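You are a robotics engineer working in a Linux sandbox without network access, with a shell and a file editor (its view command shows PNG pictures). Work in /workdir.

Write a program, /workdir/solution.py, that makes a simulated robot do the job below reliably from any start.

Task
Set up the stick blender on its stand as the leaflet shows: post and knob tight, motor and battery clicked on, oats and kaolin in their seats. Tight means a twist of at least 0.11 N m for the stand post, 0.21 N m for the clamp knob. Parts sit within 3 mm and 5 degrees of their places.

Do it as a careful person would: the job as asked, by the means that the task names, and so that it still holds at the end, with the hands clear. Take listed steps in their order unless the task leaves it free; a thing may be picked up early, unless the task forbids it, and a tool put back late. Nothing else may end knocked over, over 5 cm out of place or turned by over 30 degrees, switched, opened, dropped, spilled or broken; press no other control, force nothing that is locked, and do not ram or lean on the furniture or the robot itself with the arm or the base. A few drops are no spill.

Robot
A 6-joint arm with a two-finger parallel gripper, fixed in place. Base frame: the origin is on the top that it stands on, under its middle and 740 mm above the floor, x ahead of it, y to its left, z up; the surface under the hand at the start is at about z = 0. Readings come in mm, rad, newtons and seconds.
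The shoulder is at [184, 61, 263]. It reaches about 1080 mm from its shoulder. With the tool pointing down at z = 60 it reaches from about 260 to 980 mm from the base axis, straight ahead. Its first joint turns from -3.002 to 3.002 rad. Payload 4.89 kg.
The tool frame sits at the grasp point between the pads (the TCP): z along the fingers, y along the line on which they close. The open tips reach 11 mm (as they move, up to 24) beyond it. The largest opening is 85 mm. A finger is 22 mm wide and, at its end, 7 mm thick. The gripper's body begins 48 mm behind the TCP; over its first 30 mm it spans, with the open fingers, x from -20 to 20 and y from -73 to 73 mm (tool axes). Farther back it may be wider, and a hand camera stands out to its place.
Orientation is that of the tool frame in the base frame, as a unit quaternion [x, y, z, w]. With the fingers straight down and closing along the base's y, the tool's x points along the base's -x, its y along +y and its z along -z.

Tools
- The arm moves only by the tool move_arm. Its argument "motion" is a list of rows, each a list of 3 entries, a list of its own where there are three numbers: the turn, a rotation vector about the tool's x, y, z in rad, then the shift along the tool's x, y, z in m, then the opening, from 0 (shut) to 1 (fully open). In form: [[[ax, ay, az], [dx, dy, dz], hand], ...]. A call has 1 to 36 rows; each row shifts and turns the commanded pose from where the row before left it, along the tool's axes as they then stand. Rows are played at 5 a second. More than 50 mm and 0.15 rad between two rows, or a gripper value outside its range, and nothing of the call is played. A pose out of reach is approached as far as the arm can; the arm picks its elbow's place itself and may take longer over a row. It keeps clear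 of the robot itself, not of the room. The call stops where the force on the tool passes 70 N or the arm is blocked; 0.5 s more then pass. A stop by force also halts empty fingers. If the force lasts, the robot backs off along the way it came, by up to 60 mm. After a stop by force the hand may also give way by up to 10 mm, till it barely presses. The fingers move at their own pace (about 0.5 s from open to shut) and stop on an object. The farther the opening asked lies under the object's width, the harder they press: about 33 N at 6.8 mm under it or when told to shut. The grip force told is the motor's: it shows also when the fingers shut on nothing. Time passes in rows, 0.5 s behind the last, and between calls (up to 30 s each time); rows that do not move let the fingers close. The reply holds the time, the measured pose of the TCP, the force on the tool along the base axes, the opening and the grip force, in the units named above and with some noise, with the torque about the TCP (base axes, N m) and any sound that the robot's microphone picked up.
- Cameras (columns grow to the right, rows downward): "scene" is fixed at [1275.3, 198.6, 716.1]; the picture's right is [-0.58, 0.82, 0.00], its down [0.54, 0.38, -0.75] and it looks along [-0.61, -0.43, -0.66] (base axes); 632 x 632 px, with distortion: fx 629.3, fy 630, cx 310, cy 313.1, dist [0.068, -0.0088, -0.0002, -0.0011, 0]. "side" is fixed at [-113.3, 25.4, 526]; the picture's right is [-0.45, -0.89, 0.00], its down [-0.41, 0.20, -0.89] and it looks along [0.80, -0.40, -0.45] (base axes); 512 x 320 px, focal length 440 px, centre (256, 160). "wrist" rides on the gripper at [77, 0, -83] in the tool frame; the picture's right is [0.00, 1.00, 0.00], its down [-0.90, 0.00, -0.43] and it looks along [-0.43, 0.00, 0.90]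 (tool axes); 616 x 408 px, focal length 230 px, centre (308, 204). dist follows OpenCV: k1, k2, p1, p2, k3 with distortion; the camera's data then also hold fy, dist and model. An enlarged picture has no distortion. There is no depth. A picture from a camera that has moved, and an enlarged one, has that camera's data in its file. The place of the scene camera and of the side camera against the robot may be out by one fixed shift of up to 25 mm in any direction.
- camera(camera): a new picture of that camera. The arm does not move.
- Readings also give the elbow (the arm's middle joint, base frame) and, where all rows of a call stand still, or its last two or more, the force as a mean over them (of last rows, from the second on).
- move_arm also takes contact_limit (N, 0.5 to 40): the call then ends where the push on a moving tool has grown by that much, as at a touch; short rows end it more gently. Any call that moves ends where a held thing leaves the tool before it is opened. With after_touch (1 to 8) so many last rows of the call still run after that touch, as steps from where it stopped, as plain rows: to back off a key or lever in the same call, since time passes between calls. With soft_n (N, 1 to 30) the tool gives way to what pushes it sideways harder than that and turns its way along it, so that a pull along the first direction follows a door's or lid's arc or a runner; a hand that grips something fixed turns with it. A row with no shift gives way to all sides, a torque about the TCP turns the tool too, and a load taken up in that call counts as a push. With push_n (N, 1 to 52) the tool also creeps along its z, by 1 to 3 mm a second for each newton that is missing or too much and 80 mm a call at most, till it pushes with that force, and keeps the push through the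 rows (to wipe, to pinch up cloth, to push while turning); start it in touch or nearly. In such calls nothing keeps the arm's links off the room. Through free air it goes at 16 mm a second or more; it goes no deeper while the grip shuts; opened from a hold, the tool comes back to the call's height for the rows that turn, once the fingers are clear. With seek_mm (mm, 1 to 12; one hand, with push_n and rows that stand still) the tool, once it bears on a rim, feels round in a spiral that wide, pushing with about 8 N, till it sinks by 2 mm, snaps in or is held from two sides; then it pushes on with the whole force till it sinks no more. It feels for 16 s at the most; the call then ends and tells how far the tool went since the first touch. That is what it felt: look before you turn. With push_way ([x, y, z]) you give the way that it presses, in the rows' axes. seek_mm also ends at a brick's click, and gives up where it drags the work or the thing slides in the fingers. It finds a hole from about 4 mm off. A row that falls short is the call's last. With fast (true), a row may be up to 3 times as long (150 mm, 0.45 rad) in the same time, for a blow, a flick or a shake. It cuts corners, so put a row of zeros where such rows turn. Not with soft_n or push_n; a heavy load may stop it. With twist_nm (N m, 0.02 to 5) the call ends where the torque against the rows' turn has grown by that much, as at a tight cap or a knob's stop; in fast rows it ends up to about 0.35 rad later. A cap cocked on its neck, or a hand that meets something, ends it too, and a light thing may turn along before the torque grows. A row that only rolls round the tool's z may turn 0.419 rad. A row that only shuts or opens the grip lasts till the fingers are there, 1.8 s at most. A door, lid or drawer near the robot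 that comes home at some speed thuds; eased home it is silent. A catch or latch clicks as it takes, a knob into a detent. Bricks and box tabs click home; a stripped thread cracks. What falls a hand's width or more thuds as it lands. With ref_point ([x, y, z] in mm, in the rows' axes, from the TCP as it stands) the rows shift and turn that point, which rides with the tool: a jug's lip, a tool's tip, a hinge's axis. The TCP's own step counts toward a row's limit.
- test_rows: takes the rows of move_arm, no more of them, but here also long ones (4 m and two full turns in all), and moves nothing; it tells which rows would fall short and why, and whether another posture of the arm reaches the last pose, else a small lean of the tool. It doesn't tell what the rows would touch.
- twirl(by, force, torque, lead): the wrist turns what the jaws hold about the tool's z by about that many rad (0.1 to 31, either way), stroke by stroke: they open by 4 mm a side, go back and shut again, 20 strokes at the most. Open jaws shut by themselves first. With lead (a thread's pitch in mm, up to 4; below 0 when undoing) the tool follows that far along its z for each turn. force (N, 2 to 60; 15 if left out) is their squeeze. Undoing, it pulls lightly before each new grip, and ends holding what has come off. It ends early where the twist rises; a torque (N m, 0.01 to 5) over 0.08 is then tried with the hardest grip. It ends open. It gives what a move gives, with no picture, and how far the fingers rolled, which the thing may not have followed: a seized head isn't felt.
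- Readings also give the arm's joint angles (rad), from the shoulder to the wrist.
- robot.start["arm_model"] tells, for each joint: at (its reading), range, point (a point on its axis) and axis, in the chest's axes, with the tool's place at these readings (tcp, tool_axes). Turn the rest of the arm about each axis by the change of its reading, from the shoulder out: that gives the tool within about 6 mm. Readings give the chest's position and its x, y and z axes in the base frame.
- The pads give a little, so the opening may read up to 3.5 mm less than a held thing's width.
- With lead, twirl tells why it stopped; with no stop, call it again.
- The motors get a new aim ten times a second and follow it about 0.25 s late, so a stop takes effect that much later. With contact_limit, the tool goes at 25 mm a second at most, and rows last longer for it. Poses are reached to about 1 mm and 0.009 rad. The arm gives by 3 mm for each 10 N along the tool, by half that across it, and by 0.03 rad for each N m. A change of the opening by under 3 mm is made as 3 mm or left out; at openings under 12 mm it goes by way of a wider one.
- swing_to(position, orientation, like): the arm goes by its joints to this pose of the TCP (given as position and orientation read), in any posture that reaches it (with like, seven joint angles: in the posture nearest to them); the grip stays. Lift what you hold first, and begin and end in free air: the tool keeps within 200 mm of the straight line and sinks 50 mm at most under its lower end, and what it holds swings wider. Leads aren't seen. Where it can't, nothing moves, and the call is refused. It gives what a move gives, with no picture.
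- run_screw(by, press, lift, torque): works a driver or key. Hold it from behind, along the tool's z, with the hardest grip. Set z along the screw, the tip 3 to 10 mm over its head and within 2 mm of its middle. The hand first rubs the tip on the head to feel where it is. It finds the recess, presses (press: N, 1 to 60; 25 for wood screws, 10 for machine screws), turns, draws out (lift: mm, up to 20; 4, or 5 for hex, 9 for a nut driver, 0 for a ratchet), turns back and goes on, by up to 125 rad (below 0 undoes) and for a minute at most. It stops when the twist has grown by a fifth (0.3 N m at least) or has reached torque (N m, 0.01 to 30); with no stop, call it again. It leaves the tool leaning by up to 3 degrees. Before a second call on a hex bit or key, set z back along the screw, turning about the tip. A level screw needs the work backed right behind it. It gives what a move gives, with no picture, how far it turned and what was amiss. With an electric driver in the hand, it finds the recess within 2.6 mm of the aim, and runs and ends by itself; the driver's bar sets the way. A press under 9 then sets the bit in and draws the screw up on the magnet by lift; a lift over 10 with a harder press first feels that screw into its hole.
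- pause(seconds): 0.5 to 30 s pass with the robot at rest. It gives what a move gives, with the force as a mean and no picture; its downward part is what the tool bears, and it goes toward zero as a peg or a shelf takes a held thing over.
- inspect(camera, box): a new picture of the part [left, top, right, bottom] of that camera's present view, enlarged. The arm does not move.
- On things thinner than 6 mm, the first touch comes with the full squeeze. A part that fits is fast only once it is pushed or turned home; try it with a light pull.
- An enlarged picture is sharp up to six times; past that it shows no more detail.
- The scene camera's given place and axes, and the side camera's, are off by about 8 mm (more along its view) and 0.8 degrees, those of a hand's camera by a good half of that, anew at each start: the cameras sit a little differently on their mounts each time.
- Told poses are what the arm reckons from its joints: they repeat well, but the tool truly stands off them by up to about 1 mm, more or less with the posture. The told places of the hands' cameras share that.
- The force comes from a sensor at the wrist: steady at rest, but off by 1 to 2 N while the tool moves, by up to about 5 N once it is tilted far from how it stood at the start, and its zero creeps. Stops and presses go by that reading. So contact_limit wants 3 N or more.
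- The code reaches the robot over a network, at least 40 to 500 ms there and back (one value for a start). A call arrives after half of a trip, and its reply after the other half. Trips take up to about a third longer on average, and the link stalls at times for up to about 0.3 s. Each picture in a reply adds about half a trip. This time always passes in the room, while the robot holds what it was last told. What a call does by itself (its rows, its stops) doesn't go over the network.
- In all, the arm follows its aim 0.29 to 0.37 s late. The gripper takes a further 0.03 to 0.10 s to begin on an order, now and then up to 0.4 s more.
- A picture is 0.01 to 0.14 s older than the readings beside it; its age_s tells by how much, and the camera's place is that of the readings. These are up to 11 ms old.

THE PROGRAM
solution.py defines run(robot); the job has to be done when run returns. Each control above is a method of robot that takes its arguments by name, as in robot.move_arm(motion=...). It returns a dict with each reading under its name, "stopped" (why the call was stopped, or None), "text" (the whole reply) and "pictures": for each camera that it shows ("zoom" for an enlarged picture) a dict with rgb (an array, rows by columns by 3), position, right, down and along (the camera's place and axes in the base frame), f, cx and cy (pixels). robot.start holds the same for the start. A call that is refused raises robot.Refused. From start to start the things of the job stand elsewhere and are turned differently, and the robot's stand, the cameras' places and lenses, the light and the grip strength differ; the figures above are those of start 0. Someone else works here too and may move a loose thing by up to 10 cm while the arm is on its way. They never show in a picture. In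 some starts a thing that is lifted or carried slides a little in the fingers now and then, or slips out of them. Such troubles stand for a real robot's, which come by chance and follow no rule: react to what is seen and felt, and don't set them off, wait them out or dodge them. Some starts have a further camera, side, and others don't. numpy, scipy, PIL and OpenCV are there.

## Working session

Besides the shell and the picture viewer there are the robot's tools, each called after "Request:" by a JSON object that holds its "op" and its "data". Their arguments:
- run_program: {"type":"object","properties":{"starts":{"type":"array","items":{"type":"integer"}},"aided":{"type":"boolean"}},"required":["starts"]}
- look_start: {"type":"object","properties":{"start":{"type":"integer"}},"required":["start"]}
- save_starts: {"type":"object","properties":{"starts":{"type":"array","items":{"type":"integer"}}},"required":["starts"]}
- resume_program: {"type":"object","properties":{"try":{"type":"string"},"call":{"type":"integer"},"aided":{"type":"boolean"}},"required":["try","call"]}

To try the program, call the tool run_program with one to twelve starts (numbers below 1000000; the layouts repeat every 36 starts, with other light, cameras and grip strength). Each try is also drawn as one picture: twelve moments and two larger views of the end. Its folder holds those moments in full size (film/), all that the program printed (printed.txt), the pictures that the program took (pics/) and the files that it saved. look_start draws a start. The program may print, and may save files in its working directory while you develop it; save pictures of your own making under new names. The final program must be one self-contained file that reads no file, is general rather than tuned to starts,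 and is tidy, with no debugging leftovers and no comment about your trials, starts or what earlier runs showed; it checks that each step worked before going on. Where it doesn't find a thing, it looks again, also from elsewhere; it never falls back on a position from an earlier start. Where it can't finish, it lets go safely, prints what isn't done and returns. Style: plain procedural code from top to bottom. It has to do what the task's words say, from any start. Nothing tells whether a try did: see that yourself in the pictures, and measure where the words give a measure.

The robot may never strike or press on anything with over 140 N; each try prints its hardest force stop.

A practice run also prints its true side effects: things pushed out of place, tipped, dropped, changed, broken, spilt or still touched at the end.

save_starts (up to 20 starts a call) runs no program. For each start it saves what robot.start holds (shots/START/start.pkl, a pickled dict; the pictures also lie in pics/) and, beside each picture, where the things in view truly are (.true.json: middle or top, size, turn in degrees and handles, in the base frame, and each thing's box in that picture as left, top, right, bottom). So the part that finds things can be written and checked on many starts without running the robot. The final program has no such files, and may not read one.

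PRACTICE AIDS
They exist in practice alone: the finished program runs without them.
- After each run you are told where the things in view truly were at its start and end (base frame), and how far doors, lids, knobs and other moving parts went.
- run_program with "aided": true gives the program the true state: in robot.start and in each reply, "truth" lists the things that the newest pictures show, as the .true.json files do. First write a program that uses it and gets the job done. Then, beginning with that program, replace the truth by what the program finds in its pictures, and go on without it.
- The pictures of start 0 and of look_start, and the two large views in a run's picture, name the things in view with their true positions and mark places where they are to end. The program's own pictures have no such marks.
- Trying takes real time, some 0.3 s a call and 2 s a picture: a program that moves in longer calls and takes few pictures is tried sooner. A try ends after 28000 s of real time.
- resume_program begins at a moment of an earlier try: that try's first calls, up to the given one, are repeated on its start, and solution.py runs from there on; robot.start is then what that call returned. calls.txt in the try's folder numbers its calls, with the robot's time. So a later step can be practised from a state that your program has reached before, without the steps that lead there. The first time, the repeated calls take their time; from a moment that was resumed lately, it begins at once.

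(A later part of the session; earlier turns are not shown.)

```bash
cd /workdir; cat src/e_see.py; sed -n 1,215p src/f_find.py
```

```text
# ---------------------------------------------------------------- pictures

def corrected(view):
    """The view with the hand camera's measured seat put in for the told one."""
    seat = state["seat"]
    at = view["told_at"] - state["told_shift"] + view["told_axes"] @ seat[:3]
    return dict(view, at=at, axes=view["told_axes"] @ pose(turn=seat[3:])[:3, :3])


def as_view(picture):
    axes = Rotation.from_matrix(np.stack([picture["right"], picture["down"], picture["along"]], 1)).as_matrix()
    lab = cv2.GaussianBlur(cv2.cvtColor(np.float32(picture["rgb"]) / 255, cv2.COLOR_RGB2Lab), (0, 0), 0.8)
    grain = np.median(np.linalg.norm(lab[:, 2:] - lab[:, :-2], axis=2)) / 2
    at = np.array(picture["position"], float)
    return {"rgb": np.asarray(picture["rgb"]), "lab": lab, "grain": 0.35 + 1.6 * grain, "f": picture["f"],
            "middle": np.array([picture["cx"], picture["cy"]]) - 0.5, "at": at, "axes": axes, "told_at": at, "told_axes": axes,
            "fingers": np.zeros((0, 4))}


def look(points=None, margin=12.0):
    """A picture of the hand camera; with points, enlarged to the part that shows them."""
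    robot, tool = state["robot"], state["tool"]
    picture = None
    if points is not None:
        whole = state["robot"].start["pictures"]["wrist"]
        size = np.array(np.shape(whole["rgb"])[1::-1], float)
        guess = {"at": carry(tool, [CAMERA_AT])[0], "axes": tool[:3, :3] @ CAMERA_AXES, "f": whole["f"], "middle": size / 2}
        uv = np.clip(pixels(guess, points), 0, size)
        half = (np.ptp(uv, axis=0) / 2 + margin * zoom_at(guess, points) + 4)
        half = size / 2 * np.clip((half / (size / 2)).max(), 1 / 6, 1)
        middle = np.clip((uv.min(0) + uv.max(0)) / 2, half, size - half)
        if half[0] < 0.45 * size[0]:
            picture = robot.inspect(camera="wrist", box=[int(k) for k in np.r_[middle - half, middle + half]])["pictures"]["zoom"]
    if picture is None:
        picture = robot.camera(camera="wrist")["pictures"]["wrist"]
    view = as_view(picture)
    turned = view["axes"] @ CAMERA_AXES.T
    view["shift"] = view["at"] - turned @ CAMERA_AT - tool[:3, 3]
    view["tool"] = pose(view["at"] - state["told_shift"] - turned @ CAMERA_AT, Rotation.from_matrix(turned).as_rotvec())
    balls = tool_balls(state["reply"]["grip_width"])
    balls = balls[(balls[:, 2] > -80) & (balls[:, 0] < 30)]
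    view["fingers"] = np.c_[carry(view["tool"], balls[:, :3]), balls[:, 3]]
    view["held"] = state["held"] and (state["held"][0], view["tool"] @ state["held"][1])
    return corrected(view)


def behind_fingers(view, points):
    ray = unit(points - view["at"])
    off = view["fingers"][:, :3] - view["at"]
    along = ray @ off.T
    miss = (off ** 2).sum(1) - along ** 2
    nearer = along < np.linalg.norm(points - view["at"], axis=-1, keepdims=True) + 2
    return ((miss < (view["fingers"][:, 3] + 1) ** 2) & nearer).any(-1)


def hidden(view, points, name):
    """Which points of the named part lie behind the fingers or behind another thing."""
    boxes, cylinders = room(without=(name, "jug", "base", "unknown"))
    cylinders = cylinders[len(state["clutter"]):]
    if view.get("held") and view["held"][0] not in (name, "jug"):
        cylinders += cylinders_of(*view["held"])
    reach = np.linalg.norm(view["at"] - points, axis=1, keepdims=True)
    along = np.minimum(np.arange(3, 240, 8.0), reach - 5)
    if view.get("held") and view["held"][0] != name:
        along = np.hstack([along, np.maximum(reach - np.arange(60, 300, 8.0), 3)])
    rays = points[:, None] + unit(view["at"] - points)[:, None] * along[..., None]
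    return (distance(rays, (boxes, cylinders)) < -0.5).any(1) | behind_fingers(view, points)


def corners_of(name, T):
    """Points that span the part."""
    if name == "base":
        return carry(T, grid((-PLATE_HALF[0], PLATE_HALF[0]), (-PLATE_HALF[1], PLATE_HALF[1]), (PLATE_TOP,)))
    return carry(T, np.vstack([circle((x, y), radius, z)[0][::4] for x, y, radius, *ends in HULLS[name] for z in ends]))


def facing(bearing, tilt=0.0, roll=0.0):
    """The tool's turn with the camera on the near side, leaning by tilt toward the bearing and rolled."""
    return spin(bearing) @ pose(turn=(0, np.pi - tilt, 0)) @ spin(roll)


def bearing_of(point):
    return np.arctan2(point[1] - SHOULDER[1], point[0] - SHOULDER[0])


def base_edges(view, leeway):
    """The view, points on the base's lines and the edges that it shows for them; None if the base doesn't fit."""
    base, steps = state["poses"]["base"], np.linspace(-1, 1, 5)
    across = np.arange(-leeway, leeway + 1, 3.0)
    T, _ = fit("base", base, [view], base, (10, 10, 10, 0, 0, 0.1),
               grid(across, across, 0.8 * leeway * steps, [0], [0], leeway / 300 * steps), blur=3.5)
    T, share = fit("base", T, [view], T, (5, 5, 6, 0.01, 0.01, 0.02), blur=3.0)
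    points, tangents = visible_lines("base", T, view)
    return (view, points) + nearest_edges(view, carry(T, points), tangents @ T[:3, :3].T, 0.8) if share > 0.55 else None


def calibrate(views):
    """Measures the hand camera's seat, and the base, from pictures of the base taken from several sides."""
    state["told_shift"] = np.mean([view["shift"] for view in views], 0)

    def misfit(values, bound):
        state["seat"] = values[3:9]
        T = base @ pose((*values[:2], 0), (0, 0, values[2]))
        errors = [values[3:9] / (4, 4, 4, 0.008, 0.008, 0.008), values[9:] / 0.3]
        for (view, points, uv, across, clear), stray in zip(matches, values[9:].reshape(-1, 3)):
            gaps = ((pixels(corrected(view), carry(T, points) + stray) - uv) * across).sum(1) * clear
            errors.append(bound * np.arctan(gaps / bound) * 30 / np.sqrt(len(points)))
        return np.concatenate(errors)

    for leeway, needed in ((21, 3), (6, 5)):
        base = state["poses"]["base"]
        matches = [match for match in (base_edges(corrected(view), leeway) for view in views) if match]
        if len(matches) < needed:
            return False
        values = np.r_[0, 0, 0, state["seat"], np.zeros(3 * len(matches))]
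        for bound in (20.0, 0.6):
            values = least_squares(misfit, values, x_scale="jac", args=(bound,), max_nfev=12).x
        state["seat"] = values[3:9]
        state["poses"]["base"] = base @ pose((*values[:2], 0), (0, 0, values[2]))
    return np.abs(values[9:]).max() < 1.5


def measure_base():
    """Looks at the base from many sides."""
    middle = state["poses"]["base"][:3, 3]
    views = []
    for roll, pitch, sway, ahead, aside, away in (
            (2.7, 0, 0, 20, -100, 260), (2.7, -0.5, 0, 0, 0, 260), (1.4, 0, 0, 20, 0, 230), (1.4, 0.5, 0, 0, 0, 260),
            (0, 0, 0, 40, -130, 270), (0, 0, 0.5, 0, 0, 240), (0, 0.5, 0, 0, 0, 240), (0, 0, -0.5, 0, 0, 240),
            (0, 0, 0, 40, 130, 270), (-1.5, 0.4, 0, 0, 0, 260), (-1.5, 0, 0, -20, 0, 340)):
        for more in (0, 40, 90):
            goal = pose(middle) @ facing(bearing_of(middle), 0, roll) @ pose(turn=(sway, pitch, 0))
            goal = aloft(goal @ pose((ahead, aside, -away - more)), 0, 2000)
            if clearance(goal[None], tool_balls(FULL_OPENING), room())[0] > 22 and travel(goal, rest=3, insist=False):
                views.append(look(corners_of("base", state["poses"]["base"])))
                break
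    return calibrate(views)


# ---------------------------------------------------------------- finding things by their colours

def blanked(tones, view, balls):
    """The tones with no number where the picture shows these balls."""
    covered = np.zeros(tones.shape[:2], np.uint8)
    rim = unit(grid(*[(-1, 0, 1)] * 3))
    for ball in balls[(balls[:, :3] - view["at"]) @ view["axes"][:, 2] > balls[:, 3]]:
        outline = np.clip(pixels(view, ball[:3] + ball[3] * rim), -9000, 9000)
        cv2.fillConvexPoly(covered, cv2.convexHull(np.int32(outline)), 1)
    return np.where(covered[..., None] > 0, np.float32(np.nan), tones)


def plain_tones(view):
    """Brightness, redness and yellowness."""
    logs = np.log(cv2.GaussianBlur(np.float32(view["rgb"]), (0, 0), 0.7) + 6)
    return np.stack([logs.mean(2), logs[..., 0] - logs[..., 1], logs[..., 1] - logs[..., 2]], -1)


def work_spot():
    """The spot on the table that the scene camera is aimed at."""
    scene = state["robot"].start["pictures"]["scene"]
    at, along = np.array(scene["position"]), np.array(scene["along"])
    return at - along * at[2] / along[2]


def find_wood(views):
    """Notes the tones of the table's wood, which is the yellower half of what lies round the work spot."""
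    spots = work_spot() + grid(np.arange(-200, 201, 8), np.arange(-200, 201, 8), [0])
    tones = np.vstack([sample(plain_tones(view), pixels(view, spots), np.nan)[~behind_fingers(view, spots)] for view in views])
    wood = np.median(tones[tones[:, 2] >= np.nanmedian(tones[:, 2])], 0)
    state["wood"] = np.median(tones[(np.abs(tones - wood) < (0.7, 0.05, 0.07)).all(1)], 0)


def tones_of(view):
    """The tones against the wood's, and the local contrast; not a number on the fingers."""
    tones = plain_tones(view) - state["wood"]
    wooden = (np.abs(tones[..., 1:]) < (0.05, 0.07)).all(-1)
    if wooden.mean() > 0.03:
        tones -= np.median(tones[wooden], 0)
    around = cv2.medianBlur(np.uint8(np.clip(128 + 80 * tones[..., 0], 0, 255)), 2 * int(view["f"] / 20) + 1)
    tones = np.dstack([tones, tones[..., 0] - (around - 128.0) / 80]).astype(np.float32)
    return blanked(tones, view, view["fingers"] + (0, 0, 0, 4))


def likeness(tones, colour):
    """How much the tones are of this colour, from 0 to 1."""
    if colour == "odd":
        return 1 - likeness(tones, "wood") * np.exp(-(tones[..., 3] / 0.14) ** 2)
    if colour == "print":
        return np.minimum(np.abs(tones[..., 3]) / 0.2, 1)
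    middle, spread = np.float32(COLOURS[colour])
    return np.exp(-0.5 * (((tones[..., :3] - middle) / spread) ** 4).sum(-1))


def behind_leaflets(view, points):
    covered = np.zeros(points.shape[:-1], bool)
    for T in state["leaflets"]:
        board = inverse(T @ LEAFLET_BOARD)
        eye, local = carry(board, [view["at"]])[0], points @ board[:3, :3].T + board[:3, 3]
        share = local[..., 2] / (local[..., 2] - eye[2] + 1e-9)
        crossing = local[..., :2] + share[..., None] * (eye[:2] - local[..., :2])
        covered |= (share > 0) & (share < 1) & (np.abs(crossing) < LEAFLET_HALF + 4).all(-1)
    return covered


def chart_of(views, low, high, step):
    """A map of the table between two corners, whose layers are filled in when they are asked for."""
    for view in views:
        if "tones" not in view:
            view["tones"] = tones_of(view)
    cells = np.stack(np.meshgrid(np.arange(low[0], high[0], step), np.arange(low[1], high[1], step)), -1)
    return {"views": views, "cells": cells, "step": step, "tones": {}, "layers": {}}


def layer(chart, height, colour):
    """For each cell, the share of the pictures that show this colour at this height over it; and their number."""
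    height = 8 * round(height / 8)
    if height not in chart["tones"]:
        points = np.dstack([chart["cells"], np.full(chart["cells"].shape[:2], height)])
        chart["tones"][height] = np.array([sample(view["tones"], pixels(view, points), np.nan) for view in chart["views"]])
        for view, tones in zip(chart["views"], chart["tones"][height]):
            tones[behind_leaflets(view, points)] = np.nan
    if (height, colour) not in chart["layers"]:
        shares = likeness(chart["tones"][height], colour)
        count = np.isfinite(shares).sum(0)
        chart["layers"][height, colour] = np.float32(np.nansum(shares, 0) / (count + 0.3)), count
    return chart["layers"][height, colour]


def colour_spots(name, T):
    """Where a thing at the pose T shows which colour: x, y, z, colour and weight, which is below 0 for 'not'."""
    spots = []
    if name == "leaflet":
        for x in np.linspace(-195, 195, 9):
            spots += [(x, -16, 0, "wood", 0.05), (x, 4, 8, "wood", -0.05)]
            for z in (32, 96, 160, 224):
                spots += [(x, z / np.tan(LEAFLET_SLOPE), z, colour, weight)
                          for colour, weight in (("white", 0.02), ("print", 0.03), ("wood", -0.02))]
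        return spots + [(x, y, z, "wood", 0.05) for x in (-228, 228) for y, z in ((4, 0), (16, 32))]
    if upright(T):
        for middle, radius, height, colour, weight in TOP_COLOURS[name]:
            ring = radius * np.exp(2j * np.pi * np.arange(8 if radius else 1) / 8)
            spots += [(*carry(T, [(middle[0] + k.real, middle[1] + k.imag, height)])[0], colour, weight / len(ring)) for k in ring]
        return spots
    outline, across = np.array(OUTLINES[name], float), unit(np.cross(UP, T[:3, 2]))
    for height, colour in SIDE_COLOURS[name]:
        middle = carry(T, [(0, 0, height)])[0]
        radius, share = np.interp(height, outline[:, 1], outline[:, 0]), 1 / len(SIDE_COLOURS[name])
        spots += [(*middle + radius / 2 * (side * across + UP), colour, share / 3) for side in (-1, 0, 1)]
        spots += [(*middle + side * (radius + 11) * across, colour, -share / 2.2) for side in (-1, 1)]
    for height, (_, colour) in ((-12, SIDE_COLOURS[name][0]), (HEIGHTS[name] + 12, SIDE_COLOURS[name][-1])):
        spots.append((*carry(T, [(0, 0, height)])[0], colour, -0.1))
    return spots


def candidates(chart, name, rest, allowed, count, angles=None):
    """The poses of a thing resting on the table that its colours speak for most, each with its score."""
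    spots = colour_spots(name, rest)
    if angles is None:
        angles = np.radians(np.arange(0, 360, 7.5)) if name in ("base", "holder") or not upright(rest) else np.zeros(1)
    rows, columns = allowed.shape
    pad = int(300 / chart["step"])
    layers = {}
    for _, _, z, colour, weight in spots:
        if (z, colour, weight > 0) not in layers:
            share, seen = layer(chart, z, colour)
            layers[z, colour, weight > 0] = np.pad(share + np.float32(0.6 * (weight < 0) * (seen == 0)), pad)
    best, best_angle = np.full(allowed.shape, -1.0), np.zeros(allowed.shape)
    for angle in angles:
        score = np.zeros(allowed.shape, np.float32)
        for x, y, z, colour, weight in spots:
            at = (x + 1j * y) * np.exp(1j * angle) / chart["step"]
            column, row = pad + round(at.real), pad + round(at.imag)
            score += np.float32(weight) * layers[z, colour, weight > 0][row:row + rows, column:column + columns]
        best_angle[score > best] = angle
        best = np.maximum(best, score)
    best[~allowed] = -1
    found = []
    for _ in range(count):
        cell = np.unravel_index(best.argmax(), best.shape)
        if best[cell] > 0.12:
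            found.append((best[cell], pose((*chart["cells"][cell], 0), (0, 0, best_angle[cell])) @ rest))
        best[np.linalg.norm(chart["cells"] - chart["cells"][cell], axis=2) < (400 if name == "leaflet" else 30)] = -1
    return found


def find_table(views):
    """Notes the table's top as a pose, with x across it, and half its size."""
    chart = chart_of(views, (-1300, -1300), (1300, 1300), 5.0)
    share, count = layer(chart, 0, "wood")
    wood = cv2.morphologyEx(np.uint8(share > 0.45), cv2.MORPH_OPEN, np.ones((3, 3)))
    labels, sizes = cv2.connectedComponentsWithStats(cv2.dilate(wood, np.ones((7, 7))))[1:3]
    wood[labels != 1 + sizes[1:, cv2.CC_STAT_AREA].argmax()] = 0
    rim = chart["cells"][(wood > 0) & (cv2.dilate(np.uint8((wood == 0) & (count > 0)), np.ones((3, 3))) > 0)]
    angles = np.radians(np.arange(0, 180, 0.25))
    lines = [np.convolve(np.bincount(np.int32((rim @ (np.cos(a), np.sin(a)) + 2000) / 2)), np.ones(4)).max() for a in angles]
    frame = min(spin(angles[np.argmax(lines)] + np.array([0, np.pi / 2])), key=lambda T: np.std(chart["cells"][wood > 0] @ T[:2, 0]))
    local = chart["cells"][wood > 0] @ frame[:2, :2]
    low, high = np.percentile(local, (0.15, 99.85), axis=0)
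    state["table"] = frame @ pose((*(low + high) / 2, 0)), (high - low) / 2 + 2


def inside_table(points):
    """How far these points lie within the table's edges."""
    T, half = state["table"]
    return (half - np.abs((points[..., :2] - T[:2, 3]) @ T[:2, :2])).min(-1)


def in_reach(points):
    off = points[..., :2] - SHOULDER[:2]
    return (np.linalg.norm(off, axis=-1) < 1200) & (np.abs(np.arctan2(off[..., 1], off[..., 0])) < 2.1)


def table_chart(views, step):
    T, half = state["table"]
    corners = carry(T, grid((-half[0], half[0]), (-half[1], half[1]), [0]))[:, :2]
    return chart_of(views, np.maximum(corners.min(0) - 60, (-600, -1300)), np.minimum(corners.max(0) + 60, 1300), step)


def leaflet_boxes(T):
    """Boxes round a leaflet's board, its prop and the sheet that they stand on."""
    return [box(T @ LEAFLET_BOARD @ pose((0, 0, -8)), (*(2 * LEAFLET_HALF + 10), 24)), box(T @ pose((0, 130, 72)), (270, 116, 144)),
            box(T @ pose((0, 95, 0)), (2 * LEAFLET_HALF[0], 190, 6))]


def map_room(views):
    """Notes the table, the leaflets that stand along one side of it and the wall behind them."""
    state["leaflets"], state["fixtures"] = [], []
    find_table(views)
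    table, half = state["table"]
    chart = table_chart(views, 8.0)
    search = grid(np.arange(-32, 33, 8), np.arange(-16, 17, 8), [0], [0], [0], (-0.05, 0, 0.05))
    back = np.sign(table[:3, 0] @ (table[:3, 3] - SHOULDER)) * table[:3, 0]
    angles = np.arctan2(back[1], back[0]) - np.pi / 2 + np.radians(np.arange(-15, 16, 5))
    allowed = (inside_table(chart["cells"]) > 20) & ((chart["cells"] - table[:2, 3]) @ back[:2] > 0)
    found = [T for score, T in candidates(chart, "leaflet", np.eye(4), allowed, 3, angles) if score > 0.6]
    state["leaflets"] = [fit("leaflet", T, views, T, (20, 20, 0, 0, 0, 0.1), search, blur=8.0)[0] for T in found]
    for T in state["leaflets"]:
        state["fixtures"] += leaflet_boxes(T)
    state["fixtures"].append(box(pose((half[0] + 96) * back + 500 * UP) @ table, (200, 6000, 3000)))


def find_clutter(views):
    """Notes what else stands on the table near the parts."""
    balls = np.vstack([part_balls(name, T) for name, T in state["poses"].items() if name != "base"]) + (0, 0, 0, 8)
    chart = table_chart([dict(view, tones=blanked(view["tones"], view, balls)) for view in views], 5.0)
    state["clutter"] = []
    cells = np.dstack([chart["cells"], np.full(chart["cells"].shape[:2], 12.0)])
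    solid = (inside_table(cells) > 25) & (distance(cells, room()) > 20)
    solid &= np.min([np.linalg.norm(cells - T[:3, 3], axis=2) for T in state["poses"].values()], 0) < 260
    tops = np.zeros(solid.shape)
    for height in (8, 24, 48, 80, 120, 160):
        share, seen = layer(chart, height, "odd")
        solid &= (share > 0.62) & (seen >= 2)
        tops[cv2.morphologyEx(np.uint8(solid), cv2.MORPH_OPEN, np.ones((2, 2))) > 0] = 1.3 * height + 16
```

```bash
cd /workdir; sed -n 216,440p src/f_find.py; cat src/g_plan.py
```

```text
    while tops.any():
        cell = np.unravel_index(tops.argmax(), tops.shape)
        group = (tops > 0) & (np.linalg.norm(cells - cells[cell], axis=2) < 36)
        middle, radius = cv2.minEnclosingCircle(np.float32(cells[group][:, :2]))
        state["clutter"].append((np.r_[middle, tops[cell] / 2], UP, radius + 6, tops[cell] / 2))
        tops[group] = 0


# ---------------------------------------------------------------- looking for the parts

def overlook(height=480.0):
    """Wide pictures of the table from high up, round the work spot."""
    middle, views = bearing_of(work_spot()), []
    for side, tilt, away in ((0.5, 0.65, 470), (0.25, 0.2, 490), (0, 0.75, 500), (-0.25, 0.2, 490), (-0.5, 0.65, 470),
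                             (-0.95, 0.45, 390)):
        short, roll = grid(np.arange(0, 0.9, 0.1), (np.pi, 3.0, 2.8, 2.6, -3.0, -2.8, -2.6)).T
        bearing = middle + side + short
        spots = SHOULDER * (1, 1, 0) + np.c_[away * np.cos(bearing), away * np.sin(bearing), height + 0 * bearing]
        goals = pose(spots) @ facing(bearing - short / 2, tilt, roll)
        usable = clearance(goals, tool_balls(FULL_OPENING), room()) > 15
        if usable.any() and travel(goals[usable.argmax()], rest=3, insist=False):
            views.append(look())
    return views


def go_to_see(name, T, away, others=(), toward=None, steep=0.8):
    """Takes the camera to about this far from a thing, with a free view and from another side than the other views.

    toward is the side to look from, steep the sine of the angle at which to look down.
    """
    points = corners_of(name, T)
    middle = (points.min(0) + points.max(0)) / 2
    swing, tilt, roll, more = grid(np.radians(np.arange(-135, 181, 45)), (0.0, 0.35, 0.7), np.radians(np.arange(-135, 181, 45)),
                                   (0, 90, 200)).T
    keep = (tilt > 0) | (swing == 0)
    turns = spin(bearing_of(middle) + swing[keep]) @ pose(turn=(np.pi - tilt[keep, None]) * (0, 1, 0)) @ spin(roll[keep])
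    goals = pose(middle) @ turns @ pose((20, 0, 83) - (away + more[keep, None]) * UP)
    goals = np.concatenate([[state["tool"]], goals])
    gaps = clearance(goals, loaded_balls(FULL_OPENING), room())
    gaps[0] = 50
    goals = goals[gaps > 20]
    eyes = carry(goals, [CAMERA_AT])[:, 0]
    rays = points[::7, None] + np.linspace(0.03, 0.9, 16)[:, None] * (eyes[:, None, None] - points[::7, None])
    covered = (distance(rays, near(room(without=(name, "base", "unknown")), points, 300)) < 0).any(2).mean(1)
    local = carry(inverse(goals), points)
    ahead = local[..., 2] - CAMERA_AT[2]
    aside = (np.abs(local[..., 1]) > np.where(local[..., 0] > 77 - 0.62 * ahead, 0.9, 0.36) * ahead) | (
        local[..., 0] > 77 + 0.22 * ahead) | (local[..., 0] < 77 - 1.1 * ahead)
    cost = 8 * covered + 8 * aside.mean(1) + np.abs(np.linalg.norm(eyes - middle, axis=1) - away) / 130
    cost += 0.4 * np.abs(joints_for(goals)[0] - joints_for(state["tool"])[0]).max(1) + 0.6 * (np.arange(len(goals)) > 0)
    cost += 4 * np.maximum(np.abs(unit(eyes - middle)[:, 2] - steep) - 0.2, 0)
    if toward is not None:
        cost += 6 * (1 - unit((eyes - middle) * (1, 1, 0)) @ toward)
    for view in others:
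        cost += 8 * np.maximum(0.55 - np.linalg.norm(unit(eyes - middle) - unit(view["at"] - middle), axis=1), 0)
    for best in np.argsort(cost)[:5]:
        if best == 0 or travel(goals[best], rest=3, insist=False):
            break
    open_wide()


def colour_score(name, T, view):
    """How well one picture bears out the colours of a part at the pose T."""
    spots = colour_spots(name, T)
    tones = sample(tones_of(view), pixels(view, np.array([spot[:3] for spot in spots])), np.nan)
    return sum(weight * np.nan_to_num(likeness(tone, colour), nan=0.4) for tone, (*_, colour, weight) in zip(tones, spots))


def on_table(name, T, views, leeway):
    """Fits a part that rests on the table, within leeway mm of the pose T."""
    middle = carry(T, [(0, 0, MIDDLES.get(name, 0))])[0]
    turns = name in ("jug", "holder", "base") or not upright(T)
    steps = np.linspace(-leeway, leeway, 9)
    search = grid(steps, steps, [0], [0], [0], np.linspace(-1, 1, 5) * leeway / 80 if turns else [0])
    return fit(name, T, views, pose(middle), (leeway, leeway, 0, 0, 0, turns * leeway / 60), search, blur=max(leeway / 4, 1.5))


def overlap(name, T):
    """How deep the part at the pose T would stick in other things."""
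    balls, (boxes, cylinders) = part_balls(name, T), room(without=(name, "unknown"))
    return (balls[:, 3] - distance(balls[:, :3], (boxes, cylinders[len(state["clutter"]):]))).max()


def best_near(name, T, view):
    """Fits the part at the guess T and in the other poses that show much the same colours; the best pose and its share."""
    middle = pose(carry(T, [(0, 0, HEIGHTS[name] / 2)])[0])
    guesses = [T]
    if name == "jug":
        steps = np.arange(-20, 21, 5)
        search = grid(steps, steps, [0], [0], [0], np.radians(np.arange(-30, 30, 7.5)))
        results = [fit(name, middle @ spin(turn) @ inverse(middle) @ T @ spin(roll), [view], middle, (20, 20, 0, 0, 0, 0.5), search, 4.0)
                   for turn, roll in grid(np.radians(np.arange(0, 360, 60)), [0] if upright(T) else JUG_ROLLS)]
        guesses = [max(results, key=lambda result: result[1])[0]]
    elif not upright(T) and HEIGHTS[name] > 100:
        guesses = [middle @ spin(turn) @ inverse(middle) @ pose(shift * unit(T[:3, 2] * (1, 1, 0))) @ T
                   for turn in (0, np.pi) for shift in range(-60, 61, 20)]
    return max((on_table(name, guess, [view], 12) for guess in guesses), key=lambda result: result[1])


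def confirm(name, T):
    """Looks closely at a place where the part seems to be; gives how sure that is, and its pose."""
    long = not upright(T) and HEIGHTS[name] > 100
    go_to_see(name, T, 340)
    view = look(corners_of(name, T), 75 if name == "jug" or long else 35)
    T, share = best_near(name, T, view)
    if long:
        view = look(corners_of(name, T), 20)
        T, share = on_table(name, T, [view], 6)
    colours = colour_score(name, T, view)
    return min(share / (0.3 if name == "jug" else 0.42), colours / 0.3) - max(overlap(name, T) - 8, 0) / 15, T


def guesses_on(chart, name, fallen):
    """The poses on the chart where the part may be, each with its score, the likeliest first."""
    cells = np.dstack([chart["cells"], np.full(chart["cells"].shape[:2], 14.0)])
    allowed = (inside_table(cells) > 0) & in_reach(cells)
    others = [piece for other, T in state["poses"].items() if other not in (name, "base") for piece in cylinders_of(other, T)]
    allowed[allowed] = distance(cells[allowed], (room(without=(name, "unknown"))[0], others)) > 8
    rests = [np.eye(4)] + [lying(name) for _ in range(name in SIDE_COLOURS and (fallen or name in ("post", "motor")))]
    found = [(score - np.clip(overlap(name, T) - 8, 0, 30) / 100, T) for rest in rests
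             for score, T in candidates(chart, name, rest, allowed, 3)]
    return sorted(found, key=lambda guess: -guess[0])


def pick_out(name, chart, fallen):
    """Finds the part on the chart and notes its pose; True if it is there."""
    found, best = guesses_on(chart, name, fallen), (1.0, None)
    for score, T in found[:5]:
        if score > max(0.2, 0.45 * found[0][0]) and best[0] < 1.3:
            best = max(best, confirm(name, T), key=lambda result: result[0])
            if best[1] is None:
                closer = guesses_on(chart_of([look()], T[:2, 3] - 170, T[:2, 3] + 170, 3.0), name, fallen)
                best = max([best] + [confirm(name, T) for score, T in closer[:1] if score > 0.35], key=lambda result: result[0])
    if best[1] is not None:
        state["poses"][name] = best[1]
    return best[1] is not None


def at_seat(name):
    """Looks for a part that may have come to rest on or just over its seat, and notes its pose; True if it is there."""
    seat, views = seat_of(name), []
    state["poses"][name] = raised(seat, 8)
    for _ in range(3):
        go_to_see(name, seat, 280, views)
        views.append(look(corners_of(name, seat), 25))
    del state["poses"][name]
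    steps, turns = np.linspace(-1, 1, 5), name in ("jug", "holder")
    pivot = seat @ pose((0, 0, HEIGHTS[name] / 2 * (name != "holder")))
    search = grid(8 * steps, 8 * steps, np.arange(0, 21, 4), 0.16 * steps[::2], 0.16 * steps[::2], 0.15 * steps[::2] if turns else [0])
    T, share = max(fit(name, seat, views, pivot, (6, 6, 10, 0.08, 0.08, 0.15 * turns), search, blur=3.0),
                   fit(name, seat, views, pivot, (2, 2, 2, 0.015, 0.015, 0.06 * turns), blur=1.5), key=lambda result: result[1])
    if share > (0.3 if name == "jug" else 0.42):
        state["poses"][name] = T
    return name in state["poses"]


def sweep(name):
    """Wide pictures from over each patch of the table round the work spot."""
    T, half = state["table"]
    spots = carry(T, grid((-half[0] / 2, half[0] / 2), np.arange(130 - half[1], half[1], (2 * half[1] - 261) / 5), [0]))
    views = []
    for spot in sorted(spots[in_reach(spots) & (np.linalg.norm(spots - work_spot(), axis=1) < 750)], key=bearing_of):
        go_to_see(name, pose(spot), 430, steep=1.1)
        views.append(look())
    return views


def search_for(name):
    """Looks for a part that is not where it was: first round that place, then all over the table."""
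    last = state["poses"].pop(name, None)
    state["unknown"] = True
    try:
        if last is not None:
            last, views = pose(last[:3, 3] * (1, 1, 0)), []
            if np.linalg.norm(last[:2, 3] - seat_of(name)[:2, 3]) < 45 and at_seat(name):
                return
            for _ in range(3):
                go_to_see(name, last, 430, views)
                views.append(look())
            if pick_out(name, chart_of(views, last[:2, 3] - 330, last[:2, 3] + 330, 3.0), True):
                return
        if pick_out(name, table_chart(sweep(name), 4.0), True) or pick_out(name, table_chart(overlook(420), 4.0), True):
            return
    finally:
        state["unknown"] = False
    raise Trouble(f"the {name} is not to be found")


def find_base(height):
    """Maps the room from this height and measures the base and the hand camera; gives the pictures, or None."""
    state["poses"].clear()
    views = overlook(height)
    find_wood(views)
    map_room(views)
    chart = table_chart(views, 4.0)
    for _, T in candidates(chart, "base", np.eye(4), inside_table(chart["cells"]) > 40, 1):
        state["poses"]["base"] = on_table("base", T, views, 16)[0]
    return [corrected(view) for view in views] if state["leaflets"] and state["poses"] and measure_base() else None


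def survey():
    """Finds the table, the leaflets, the base and all parts."""
    move(aloft(state["tool"], 430, 560))
    views = find_base(480) or find_base(420) or find_base(540)
    if not views:
        raise Trouble("the base or its leaflet is not to be found")
    map_room(views)
    chart = table_chart(views, 4.0)
    missing = [name for name in ("lid", "jug", "knob", "oats", "kaolin", "motor", "holder", "battery", "shaft", "post")
               if not pick_out(name, chart, False)]
    for name in missing:
        search_for(name)
    find_clutter(views)
    state["unknown"] = False


# ---------------------------------------------------------------- choosing a grip

def gaps_to_jug(grips):
    """The least gap between the open fingers, on their way in to each grip, and the jug's rim and handle."""
    handle = np.vstack([stroke(start, end, 3.0)[0] for start, end in zip(HANDLE, HANDLE[1:])])
    fingers = finger_balls(open_for("jug"), tip_reach(open_for("jug")))
    way = carry(grips[:, None] @ pose(-np.arange(0, 50, 3)[:, None] * UP), fingers[:, :3])
    rim = jug_rim()
    rim = np.vstack([stroke(start, end, 1.5)[0] for start, end in zip(rim, np.roll(rim, 1, 0))])
    return (np.minimum(KDTree(rim).query(way)[0] - 2, KDTree(handle).query(way)[0] - 6) - fingers[:, 3]).min((1, 2))


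def grips_for(name, for_seat):
    """Tool poses in the part's frame that hold it, and how unwelcome each is."""
    down = pose(turn=(0, np.pi, 0))
    if name == "jug":
        angle, tilt, flip = grid(np.radians([-95, -80, -65, -50, -35, 35, 50, 65, 80, 95]),
                                 np.radians([-50, -45, *range(-40, 41, 10), 45, 50]), (0, np.pi)).T
        wall = spin(angle - np.pi / 2) @ pose((0, JUG_WALL, JUG_HEIGHT), (-(JUG_WALL - JUG_FOOT) / JUG_HEIGHT, 0, 0))
        grips = wall @ pose((0, 0, -12)) @ pose(turn=tilt[:, None] * (0, 1, 0)) @ down @ pose((0, 0, -6)) @ spin(flip)
        gaps = gaps_to_jug(grips)
        return grips[gaps > 2], (12 * np.abs(tilt) + 2 * np.abs(np.abs(angle) - 1.2) + np.maximum(8 - gaps, 0))[gaps > 2]
    if name == "holder":
        tilt, back, flip, aside = grid(np.radians(np.arange(-40, 41, 10)), (19, 21, 23.5, 26), (0, np.pi), (-5, 0, 8)).T
        grips = pose((0, 46, HOLDER_HEIGHT / 2) + aside[:, None] * (0, 1, 0), (0, 0, np.pi / 2)) @ pose(turn=tilt[:, None] * (0, 1, 0))
        return grips @ down @ spin(flip) @ pose(-back[:, None] * UP), 12 * np.abs(tilt) + 0.8 * back + 0.5 * np.abs(aside)
    height, back = GRIP_HEIGHTS[name]
    angles = np.radians(np.arange(0, 360, 15))
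    if for_seat:
        if name == "motor":
            angles = np.radians([-30, -15, 0, 15, 30, 150, 165, 180, 195, 210])
        angle, tilt, back, aside = grid(angles, np.radians(np.arange(-40, 41, 5)), (back, back + 3, back + 6), [0]).T
        cost = (40 if name in THREADS else 12) * np.abs(tilt) + 0.8 * back + 8 * (name == "motor") * (np.cos(angle) > 0)
    else:
        height = MIDDLES[name]
        angle, tilt, back, aside = grid(angles, np.radians(np.arange(-135, 136, 15)), np.arange(0, 19, 3), ASIDE.get(name, [0])).T
        cost = 2 * np.abs(tilt) + 0.5 * back + 0.2 * np.abs(aside)
    grips = raised(spin(angle), height + aside) @ pose(turn=tilt[:, None] * (0, 1, 0)) @ down @ pose(-back[:, None] * UP)
    palm = hand_balls(WIDTHS[name])
    free = (distance(carry(grips, palm[:, :3]), ([], cylinders_of(name, np.eye(4)))) - palm[:, 3]).min(1) > 1
    return grips[free], cost[free]


def open_for(name):
    return WIDTHS[name] + (24 if name == "jug" else 15)


def cost_at(tools, name, rise, things, spare=0.0):
    """How unwelcome it is to take or leave the part at these tool poses; infinite where it can't be done with spare mm to spare."""
    balls = tool_balls(open_for(name), WIDTHS[name])
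    cost = np.zeros(len(tools))
    for back, height, least in ((0, 0, -1.0), (BACK_OFF, 0, 2.0), (0, rise, 2.0), (BACK_OFF / 3, 0, 0.0),
                                (2 * BACK_OFF / 3, 0, 1.0), (0, rise / 2, 0.0)):
        left = np.isfinite(cost)
        there = raised(tools[left] @ pose((0, 0, -back)), height)
        gaps = clearance(there, balls, things, wide_floor=True)
        q = joints_for(there)[0]
        play = np.minimum(q - JOINT_LOW, JOINT_HIGH - q)
        strain = np.maximum((0.1, 0.1, 0.4, 0.2, 0.3, 0.55) - play, 0) @ (12, 12, 12, 8, 8, 4) + 0.05 * np.abs(q[:, 5])
        doable = (gaps > least + spare) & (play > max(spare, 0) * np.array([0.004, 0.01, 0.05, 0.02, 0.02, 0.02])).all(1)
        cost[left] += np.where(doable, 0.2 * np.maximum(20 - gaps, 0) + 0.6 * np.maximum(6 - gaps, 0) + 2 * np.maximum(-gaps, 0) + strain, np.inf)
    return cost


def spare_at_seat(name):
    """The widest of the gaps that some grip leaves at the part's seat."""
    tools, things = seat_of(name) @ grips_for(name, True)[0], room(without=(name, "unknown"))
    return next((spare for spare in SPARES if np.isfinite(cost_at(tools, name, STEPS[name][2], things, spare + 1)).any()), SPARES[-1])


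def plan_carry(name, places, dislike, for_seat, spare=SPARES[0], without=()):
    """The best grip that takes the part and leaves it at one of the places, and that place; or None."""
    T, things = state["poses"][name], room(without=(name, *without))
    if for_seat and name == "motor" and not upright(T):
        return None
    grips, cost = grips_for(name, for_seat)
    tools = T @ grips
    cost = cost + 10 * np.abs(tools[:, 2, 1]) * (name != "jug") + 4 * np.arccos(np.clip(-tools[:, 2, 2], -1, 1)) ** 2
    cost = cost + cost_at(tools, name, LIFT, things, spare)
    order = np.argsort(cost)[:np.isfinite(cost).sum()]
    rise, spare_there = (STEPS[name][2], spare_at_seat(name)) if for_seat and len(order) else (LIFT, SPARES[0])
    best, plan = np.inf, None
    for first in range(0, len(order), 16):
        batch = order[first:first + 16]
        if cost[batch[0]] >= best - 2:
            break
        tools = (places[:, None] @ grips[batch]).reshape(-1, 4, 4)
        total = cost_at(tools, name, rise, things, spare_there) + 4 * np.arccos(np.clip(-tools[:, 2, 2], -1, 1)) ** 2
        total = total.reshape(len(places), -1) + dislike[:, None] + cost[batch]
        place, grip = np.unravel_index(total.argmin(), total.shape)
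        if total[place, grip] < best:
            best, plan = total[place, grip], (grips[batch[grip]], places[place])
    return plan


def rests_for(name, T):
    """The ways in which the part, which is at T, may be left on the table: standing, or else still on its side."""
    return [np.eye(4)] + [lying(name) @ spin(np.arctan2(-T[2, 1], -T[2, 0])) for _ in range(name in SIDE_COLOURS and not upright(T))]


def free_places(name, T, rest):
    """Poses for the part, which is at T, to rest on the bare table in easy reach, and how unwelcome each is."""
    spots = np.c_[grid(np.arange(-900, 901, 20), np.arange(-900, 901, 20)), np.zeros(91 * 91)]
    away = np.linalg.norm(spots[:, :2] - SHOULDER[:2], axis=1)
    inside = inside_table(spots)
    keep = (away > 420) & (away < 800) & (inside > 80) & (np.linalg.norm(spots - state["poses"]["base"][:3, 3], axis=1) < 600)
    spots, away, inside = spots[keep], away[keep], inside[keep]
    things = room(without=(name, "unknown"))
    gaps = np.minimum(distance(spots + 15 * UP, things), distance(spots + 120 * UP, things) - 30)
    girth = max(np.hypot(x, y) + radius for x, y, radius, *_ in HULLS[name])
    score = np.minimum(gaps - girth, 90) - 0.15 * np.abs(away - 620) + 0.3 * np.minimum(inside, 190) - 1000 * (gaps < girth + 15)
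    score -= 0.08 * np.linalg.norm(spots[:, :2] - T[:2, 3], axis=1)
    score -= 100 * np.any([carry(inverse(leaflet), spots)[:, 1] > -50 for leaflet in state["leaflets"]], 0)
    chosen = []
    while len(chosen) < 6 and score.max(initial=-1000) > -500:
        chosen.append(spots[score.argmax()])
        score[np.linalg.norm(spots - chosen[-1], axis=1) < 80] = -1000
    rank, angle = grid(range(len(chosen)), np.radians(np.arange(0, 360, 30))).reshape(-1, 2).T
    places, balls = pose(np.reshape(chosen, (-1, 3))[rank.astype(int)]) @ spin(angle), part_balls(name, rest)
    points = carry(places, balls[:, :3])
    gaps = (np.minimum(distance(points, things), inside_table(points)) - balls[:, 3]).min(1)
    return places[gaps > 12] @ rest, (0.7 * rank + 0.2 * np.maximum(40 - gaps, 0))[gaps > 12]


def plan_seat(name, spare):
    places = places_for(name)
    return plan_carry(name, places, np.zeros(len(places)), True, spare)


def leads_on(name, T):
    """Whether the part could be taken from the pose T to its seat, or else be stood up."""
    kept, state["poses"][name] = state["poses"][name], T
    plan = plan_seat(name, SPARES[0]) if upright(T) else plan_carry(name, *free_places(name, T, np.eye(4)), False)
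    state["poses"][name] = kept
    return plan is not None


def plan_halt(name, spare, due=False, without=()):
    """A grip and a free place on the table for the part; if it is due, a place from which it gets on."""
    T = state["poses"][name]
    for rest in rests_for(name, T):
        places, dislike = free_places(name, T, rest)
        for _ in range(10 if len(places) else 0):
            plan = plan_carry(name, places, dislike, False, spare, without)
            if plan is None:
                break
            if not due or leads_on(name, plan[1]):
                return plan
            off = np.abs(places - plan[1])
            dislike = dislike + 30 * (off[:, :3, :3].max((1, 2)) < 0.3) + 3 * (off[:, :2, 3].max(1) < 1)
    return None


def plan_take(name):
    """What to do to get the part: which part to take, its grip, and the place to set it down if it can't go straight on."""
    balls = part_balls(name, state["poses"][name])[:, :3]
    gaps = {other: distance(balls, ([], cylinders_of(other, T))).min() for other, T in state["poses"].items()
            if other not in (name, "base", *state["done"])}
    neighbours = sorted((other for other in gaps if gaps[other] < 130), key=gaps.get)
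    for spare in SPARES:
        plan = plan_seat(name, spare)
        if plan:
            return name, plan[0], None
        plan = plan_halt(name, spare, due=True)
        if plan:
            return name, *plan
        for other, without in [(other, [other]) for other in neighbours] + [(other, neighbours) for other in neighbours]:
            plan = plan_halt(name, spare, without=without) and plan_halt(other, spare)
            if plan:
                return other, *plan
    raise Trouble(f"there is no way to take the {name}")
```

```bash
cd /workdir; cat src/h_hand.py
```

```text
# ---------------------------------------------------------------- taking and leaving a part

def in_hand():
    """Measures how the part sits in the fingers, in which it may have slid and turned; True if it is there."""
    name, held = state["held"]
    if not holding():
        return False
    down = unit(state["tool"][2, :3] * (-1, 0, -1))
    view = look(np.vstack([corners_of(name, state["tool"] @ pose(slide * down) @ held) for slide in (0, 20)]), 14)
    tool, pivot = view["tool"], view["tool"] @ pose(turn=(0, np.arctan2(held[0, 2], held[2, 2]), 0))
    steps, loose = np.linspace(-1, 1, 7), 0.03 * (name in ("jug", "holder"))
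    best, share = fit(name, tool @ held, [view], pivot, (0.5, loose * 15, 0.5, loose / 3, 0, loose / 3), blur=1.0)
    merit = share + (-0.08 if name == "jug" else 0.02)
    for slide, leeway in ((0, 6), (10, 6), (20, 6), (30, 6), (-10, 6), (0, 18), (20, 18)):
        search = grid(leeway * steps, [0], leeway * steps, [0], leeway / 50 * steps, [0])
        if name == "jug":
            search = grid(leeway * steps[::2] / 1.5, [0], leeway * steps[::2] / 1.5, [0], leeway / 60 * steps, 0.18 * steps)
        if slide == 0 and leeway < 10 or share < (0.55 if leeway > 10 or name == "jug" else 0.67):
            T, found = fit(name, tool @ pose(slide * down) @ held, [view], pivot,
                           (leeway / 2, 0.5 + 30 * loose, leeway / 2, 0.003 + loose, leeway / 120, 3 * loose), search, leeway / 3)
            change = inverse(tool @ held) @ T
            doubt = 0.003 * np.linalg.norm(carry(change, [(0, 0, HEIGHTS[name] / 2)]) - HEIGHTS[name] / 2 * UP) + 0.3 * lean(change)
            if found - doubt > merit:
                best, share, merit = T, found, found - doubt
    if name == "motor" and upright(best) and held[0, 0] > 0.6:
        angle = buttons_in(view, best)
        best = best @ spin(angle) if angle is not None and abs(angle) < 0.3 else best
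    if share > 0.35:
        state["held"] = name, inverse(tool) @ best
    return share > 0.35


def check_hold():
    if not in_hand():
        raise Trouble(f"the {state['held'][0]} slipped in the fingers")


def buttons_in(view, T):
    """The angle round the motor at T at which a picture shows its buttons, greener than their band; or None."""
    outward = np.exp(1j * np.radians(np.arange(0, 360, 2)))
    eye = carry(inverse(T), [view["at"]])[0]
    front = outward[np.cos(np.angle(outward) - np.arctan2(eye[1], eye[0])) > 0.2 + BUTTON_RADIUS / np.hypot(*eye[:2])]
    spots = BUTTON_RADIUS * np.c_[front.real, front.imag, 0 * front.real] + np.add.outer(BUTTON_HEIGHTS, (-2, 0, 2)).reshape(-1, 1, 1) * UP
    redness = sample(tones_of(view), pixels(view, carry(T, spots)), np.nan)[..., 1]
    if np.isfinite(redness).sum() < 100:
        return None
    green = np.median(redness, 0) < np.nanpercentile(redness, 70) - 0.28
    return np.angle(front[green].sum()) if green.sum() > 3 else None


def find_buttons():
    """Looks round the standing motor till its buttons show, and turns its frame toward them."""
    T, views, toward = state["poses"]["motor"], [], None
    for _ in range(9):
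        go_to_see("motor", T, 260, views if toward is None else (), toward, steep=0.5)
        views.append(look(corners_of("motor", T), 25))
        T, share = on_table("motor", T, views[-1:], 6)
        if share < 0.3:
            search_for("motor")
            raise Trouble("the motor is not where it was")
        seen_before, angle = toward is not None, buttons_in(views[-1], T)
        toward = None if angle is None else (T @ spin(angle))[:3, 0]
        if angle is not None and (seen_before or toward @ unit((views[-1]["at"] - T[:3, 3]) * (1, 1, 0)) > 0.85):
            state["poses"]["motor"] = T @ spin(angle)
            return
    raise Trouble("the motor's buttons are not to be seen")


def still_there(name, leeway):
    """Measures a loose part again; True if it is within leeway mm of where it was."""
    before = state["poses"][name]
    T, share = on_table(name, before, [look(corners_of(name, before), 13 + leeway)], leeway)
    if share > (0.28 if name == "jug" else 0.4):
        state["poses"][name] = T
    return state["poses"][name] is T


def approach(name, grip):
    """Takes the open hand right before the grip, with the part in view all along; False if the part has moved."""
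    before = cost_at((state["poses"][name] @ grip)[None], name, LIFT, room(without=(name,)))[0]
    set_opening(open_for(name))
    travel(state["poses"][name] @ grip @ pose((0, 0, -BACK_OFF)), rest=3)
    if still_there(name, 12):
        tool = state["poses"][name] @ grip
        if not np.isfinite(cost_at(tool[None], name, LIFT, room(without=(name,)), 0.0 if np.isfinite(before) else -12.0)[0]):
            return False
        move(tool @ pose((0, 0, -BACK_OFF)))
        if move(tool @ pose((0, 0, -NEAR)), 5.0, rest=2, contact_limit=4) and still_there(name, 3):
            return True
        move(tool @ pose((0, 0, -BACK_OFF)), 15.0)
    search_for(name)
    return False


def caught(name, T):
    """Whether the part at the pose T stands on its thread or coupling, as after a fall from just above it."""
    off = inverse(seat_of(name)) @ T
    return name in (*THREADS, *CLICKED) and np.hypot(*off[:2, 3]) < 3.5 and -4 < off[2, 3] < 11 and lean(off) < 0.1


def grasp(name, grip):
    """Goes in along the fingers, shuts them on the part and lifts it, unless it is caught on its seat."""
    tool = state["poses"][name] @ grip
    settle(tool @ pose((0, 0, -NEAR)))
    if not move(state["aim"] @ pose((0, 0, NEAR)), 4.0, rest=2, contact_limit=4):
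        move(tool @ pose((0, 0, -BACK_OFF)), 15.0)
        raise Trouble(f"the hand met something on its way to the {name}")
    set_opening(WIDTHS[name] + 8)
    width = set_opening(max(WIDTHS[name] - 12, 0), rest=2)
    if not WIDTHS[name] - (2 if name == "jug" else 5) < width < WIDTHS[name] + 6:
        let_go(name)
        search_for(name)
        raise Trouble(f"the fingers missed the {name}")
    off = inverse(state["tool"]) @ tool
    state["held"] = name, pose(off[:3, 3] * (1, 0, 1), turn_of(off) * (0, 1, 0)) @ inverse(grip)
    del state["poses"][name]
    start = state["aim"]
    if not caught(name, held_pose()) and not move(raised(start, LIFT), 5.0, rest=2, contact_limit=9):
        move(start, 5.0)
        let_go(name)
        raise Trouble(f"the {name} does not come up")
    check_hold()


def held_pose():
    return state["tool"] @ state["held"][1]


def let_go(name):
    """Opens the fingers and draws them back, leaning the hand where the arm is at full stretch."""
    if state["held"]:
        state["poses"][name] = held_pose()
        state["held"] = None
    state["aim"] = state["tool"]
    set_opening(open_for(name), rest=2)
    back = state["aim"] @ pose((0, 0, -BACK_OFF))
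    hinge = pose(back[:3, 3]) @ spin(bearing_of(back[:3, 3]))
    goals = hinge @ pose(turn=np.arange(0, 0.3, 0.04)[:, None] * (0, -1, 0)) @ inverse(hinge) @ back
    move(goals[(joints_for(goals)[0][:, 2] > 0.2).argmax()], 15.0, rest=2)
    open_wide()


def hover(place, rise):
    """Takes the held part over the place, if need be only rise mm high but else with room to slide; False if there is no way."""
    goals = raised(place @ inverse(state["held"][1]), rise + np.array([30, 15, 0]))
    roomy = clearance(goals, loaded_balls(state["reply"]["grip_width"]), room(without=("unknown",))) > 3
    roomy &= joints_for(goals)[0][:, 2] > 0.2
    return any(travel(goal, rest=3, insist=False) for goal in [*goals[:2][roomy[:2]][:1], goals[2]])


def height_over(place):
    return held_pose()[2, 3] - place[2, 3]


def lower(place, rise, free=6.0, expected=0.0):
    """Takes the held part down till it touches, which should be about expected mm over its place."""
    tool = place @ inverse(state["held"][1])
    move(raised(tool, max(rise, state["tool"][2, 3] - tool[2, 3])))
    if move(raised(tool, free), 4.0, contact_limit=4):
        settle(raised(tool, free), state["held"][1][:3, 3])
        left = free if free < 20 else 6
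        if free < 20 or move(raised(state["aim"], left - free), 2.0, contact_limit=4):
            move(raised(state["aim"], -9 - left), 1.0, contact_limit=4)
    if abs(height_over(place) - expected) > 2.5:
        in_hand()
    if height_over(place) < -5:
        move(raised(tool, rise), 5.0)
        raise Trouble(f"the {state['held'][0]} finds nothing to stand on")


def set_down(preferred=None):
    """Leaves the held part on the table, at the preferred place if there is a way to it."""
    name, held = state["held"]
    choice = [] if preferred is None else [preferred]
    for rest in rests_for(name, held_pose()):
        places, dislike = free_places(name, held_pose(), rest)
        cost = cost_at(places @ inverse(held), name, LIFT, room(without=("unknown",))) + dislike
        choice += list(places[np.argsort(cost)[:min(np.isfinite(cost).sum(), 8)]])
    for place in choice:
        if hover(place, LIFT):
            check_hold()
            lower(place, LIFT)
            if height_over(place) > 4:
                state["clutter"].append((place[:3, 3] * (1, 1, 0), UP, 30.0, height_over(place)))
                move(raised(state["aim"], LIFT), 10.0)
                raise Trouble(f"the {name} met something on its way to the table")
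            let_go(name)
            state["poses"][name] = place
            return
    put_down_anyhow()
    search_for(name)


def put_down_anyhow():
    """Lowers what the hand holds, as it hangs, onto a free spot till it touches, and lets go."""
    name, things = state["held"][0], room(without=("unknown",))
    balls = part_balls(name, held_pose())
    under = np.r_[balls[:, :2].mean(0), (balls[:, 2] - balls[:, 3]).min()]
    places, dislike = free_places(name, held_pose(), np.eye(4))
    tools = places @ pose(-under) @ state["tool"]
    cost = cost_at(raised(tools, 10), name, 60, things) + dislike
    for tool in tools[np.argsort(cost)[:min(np.isfinite(cost).sum(), 12)]]:
        if travel(raised(tool, 70), insist=False):
            break
    way = straight(state["tool"], raised(state["tool"], -state["tool"][2, 3]), 3.0)
    free = np.cumprod(clearance(way, hand_balls(WIDTHS[name]), things) > -2).sum()
    follow(way[:max(free, 1)], contact_limit=4)
    let_go(name)


def take(name):
    """Takes the part with a grip that suits its seat; sets it, or what is in the way, down elsewhere first if need be."""
    for _ in range(9):
        if name == "motor" and upright(state["poses"][name]):
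            find_buttons()
        part, grip, halt = plan_take(name)
        if approach(part, grip):
            grasp(part, grip)
            if halt is None:
                return
            set_down(halt)
    raise Trouble(f"the {name} could not be taken")
```

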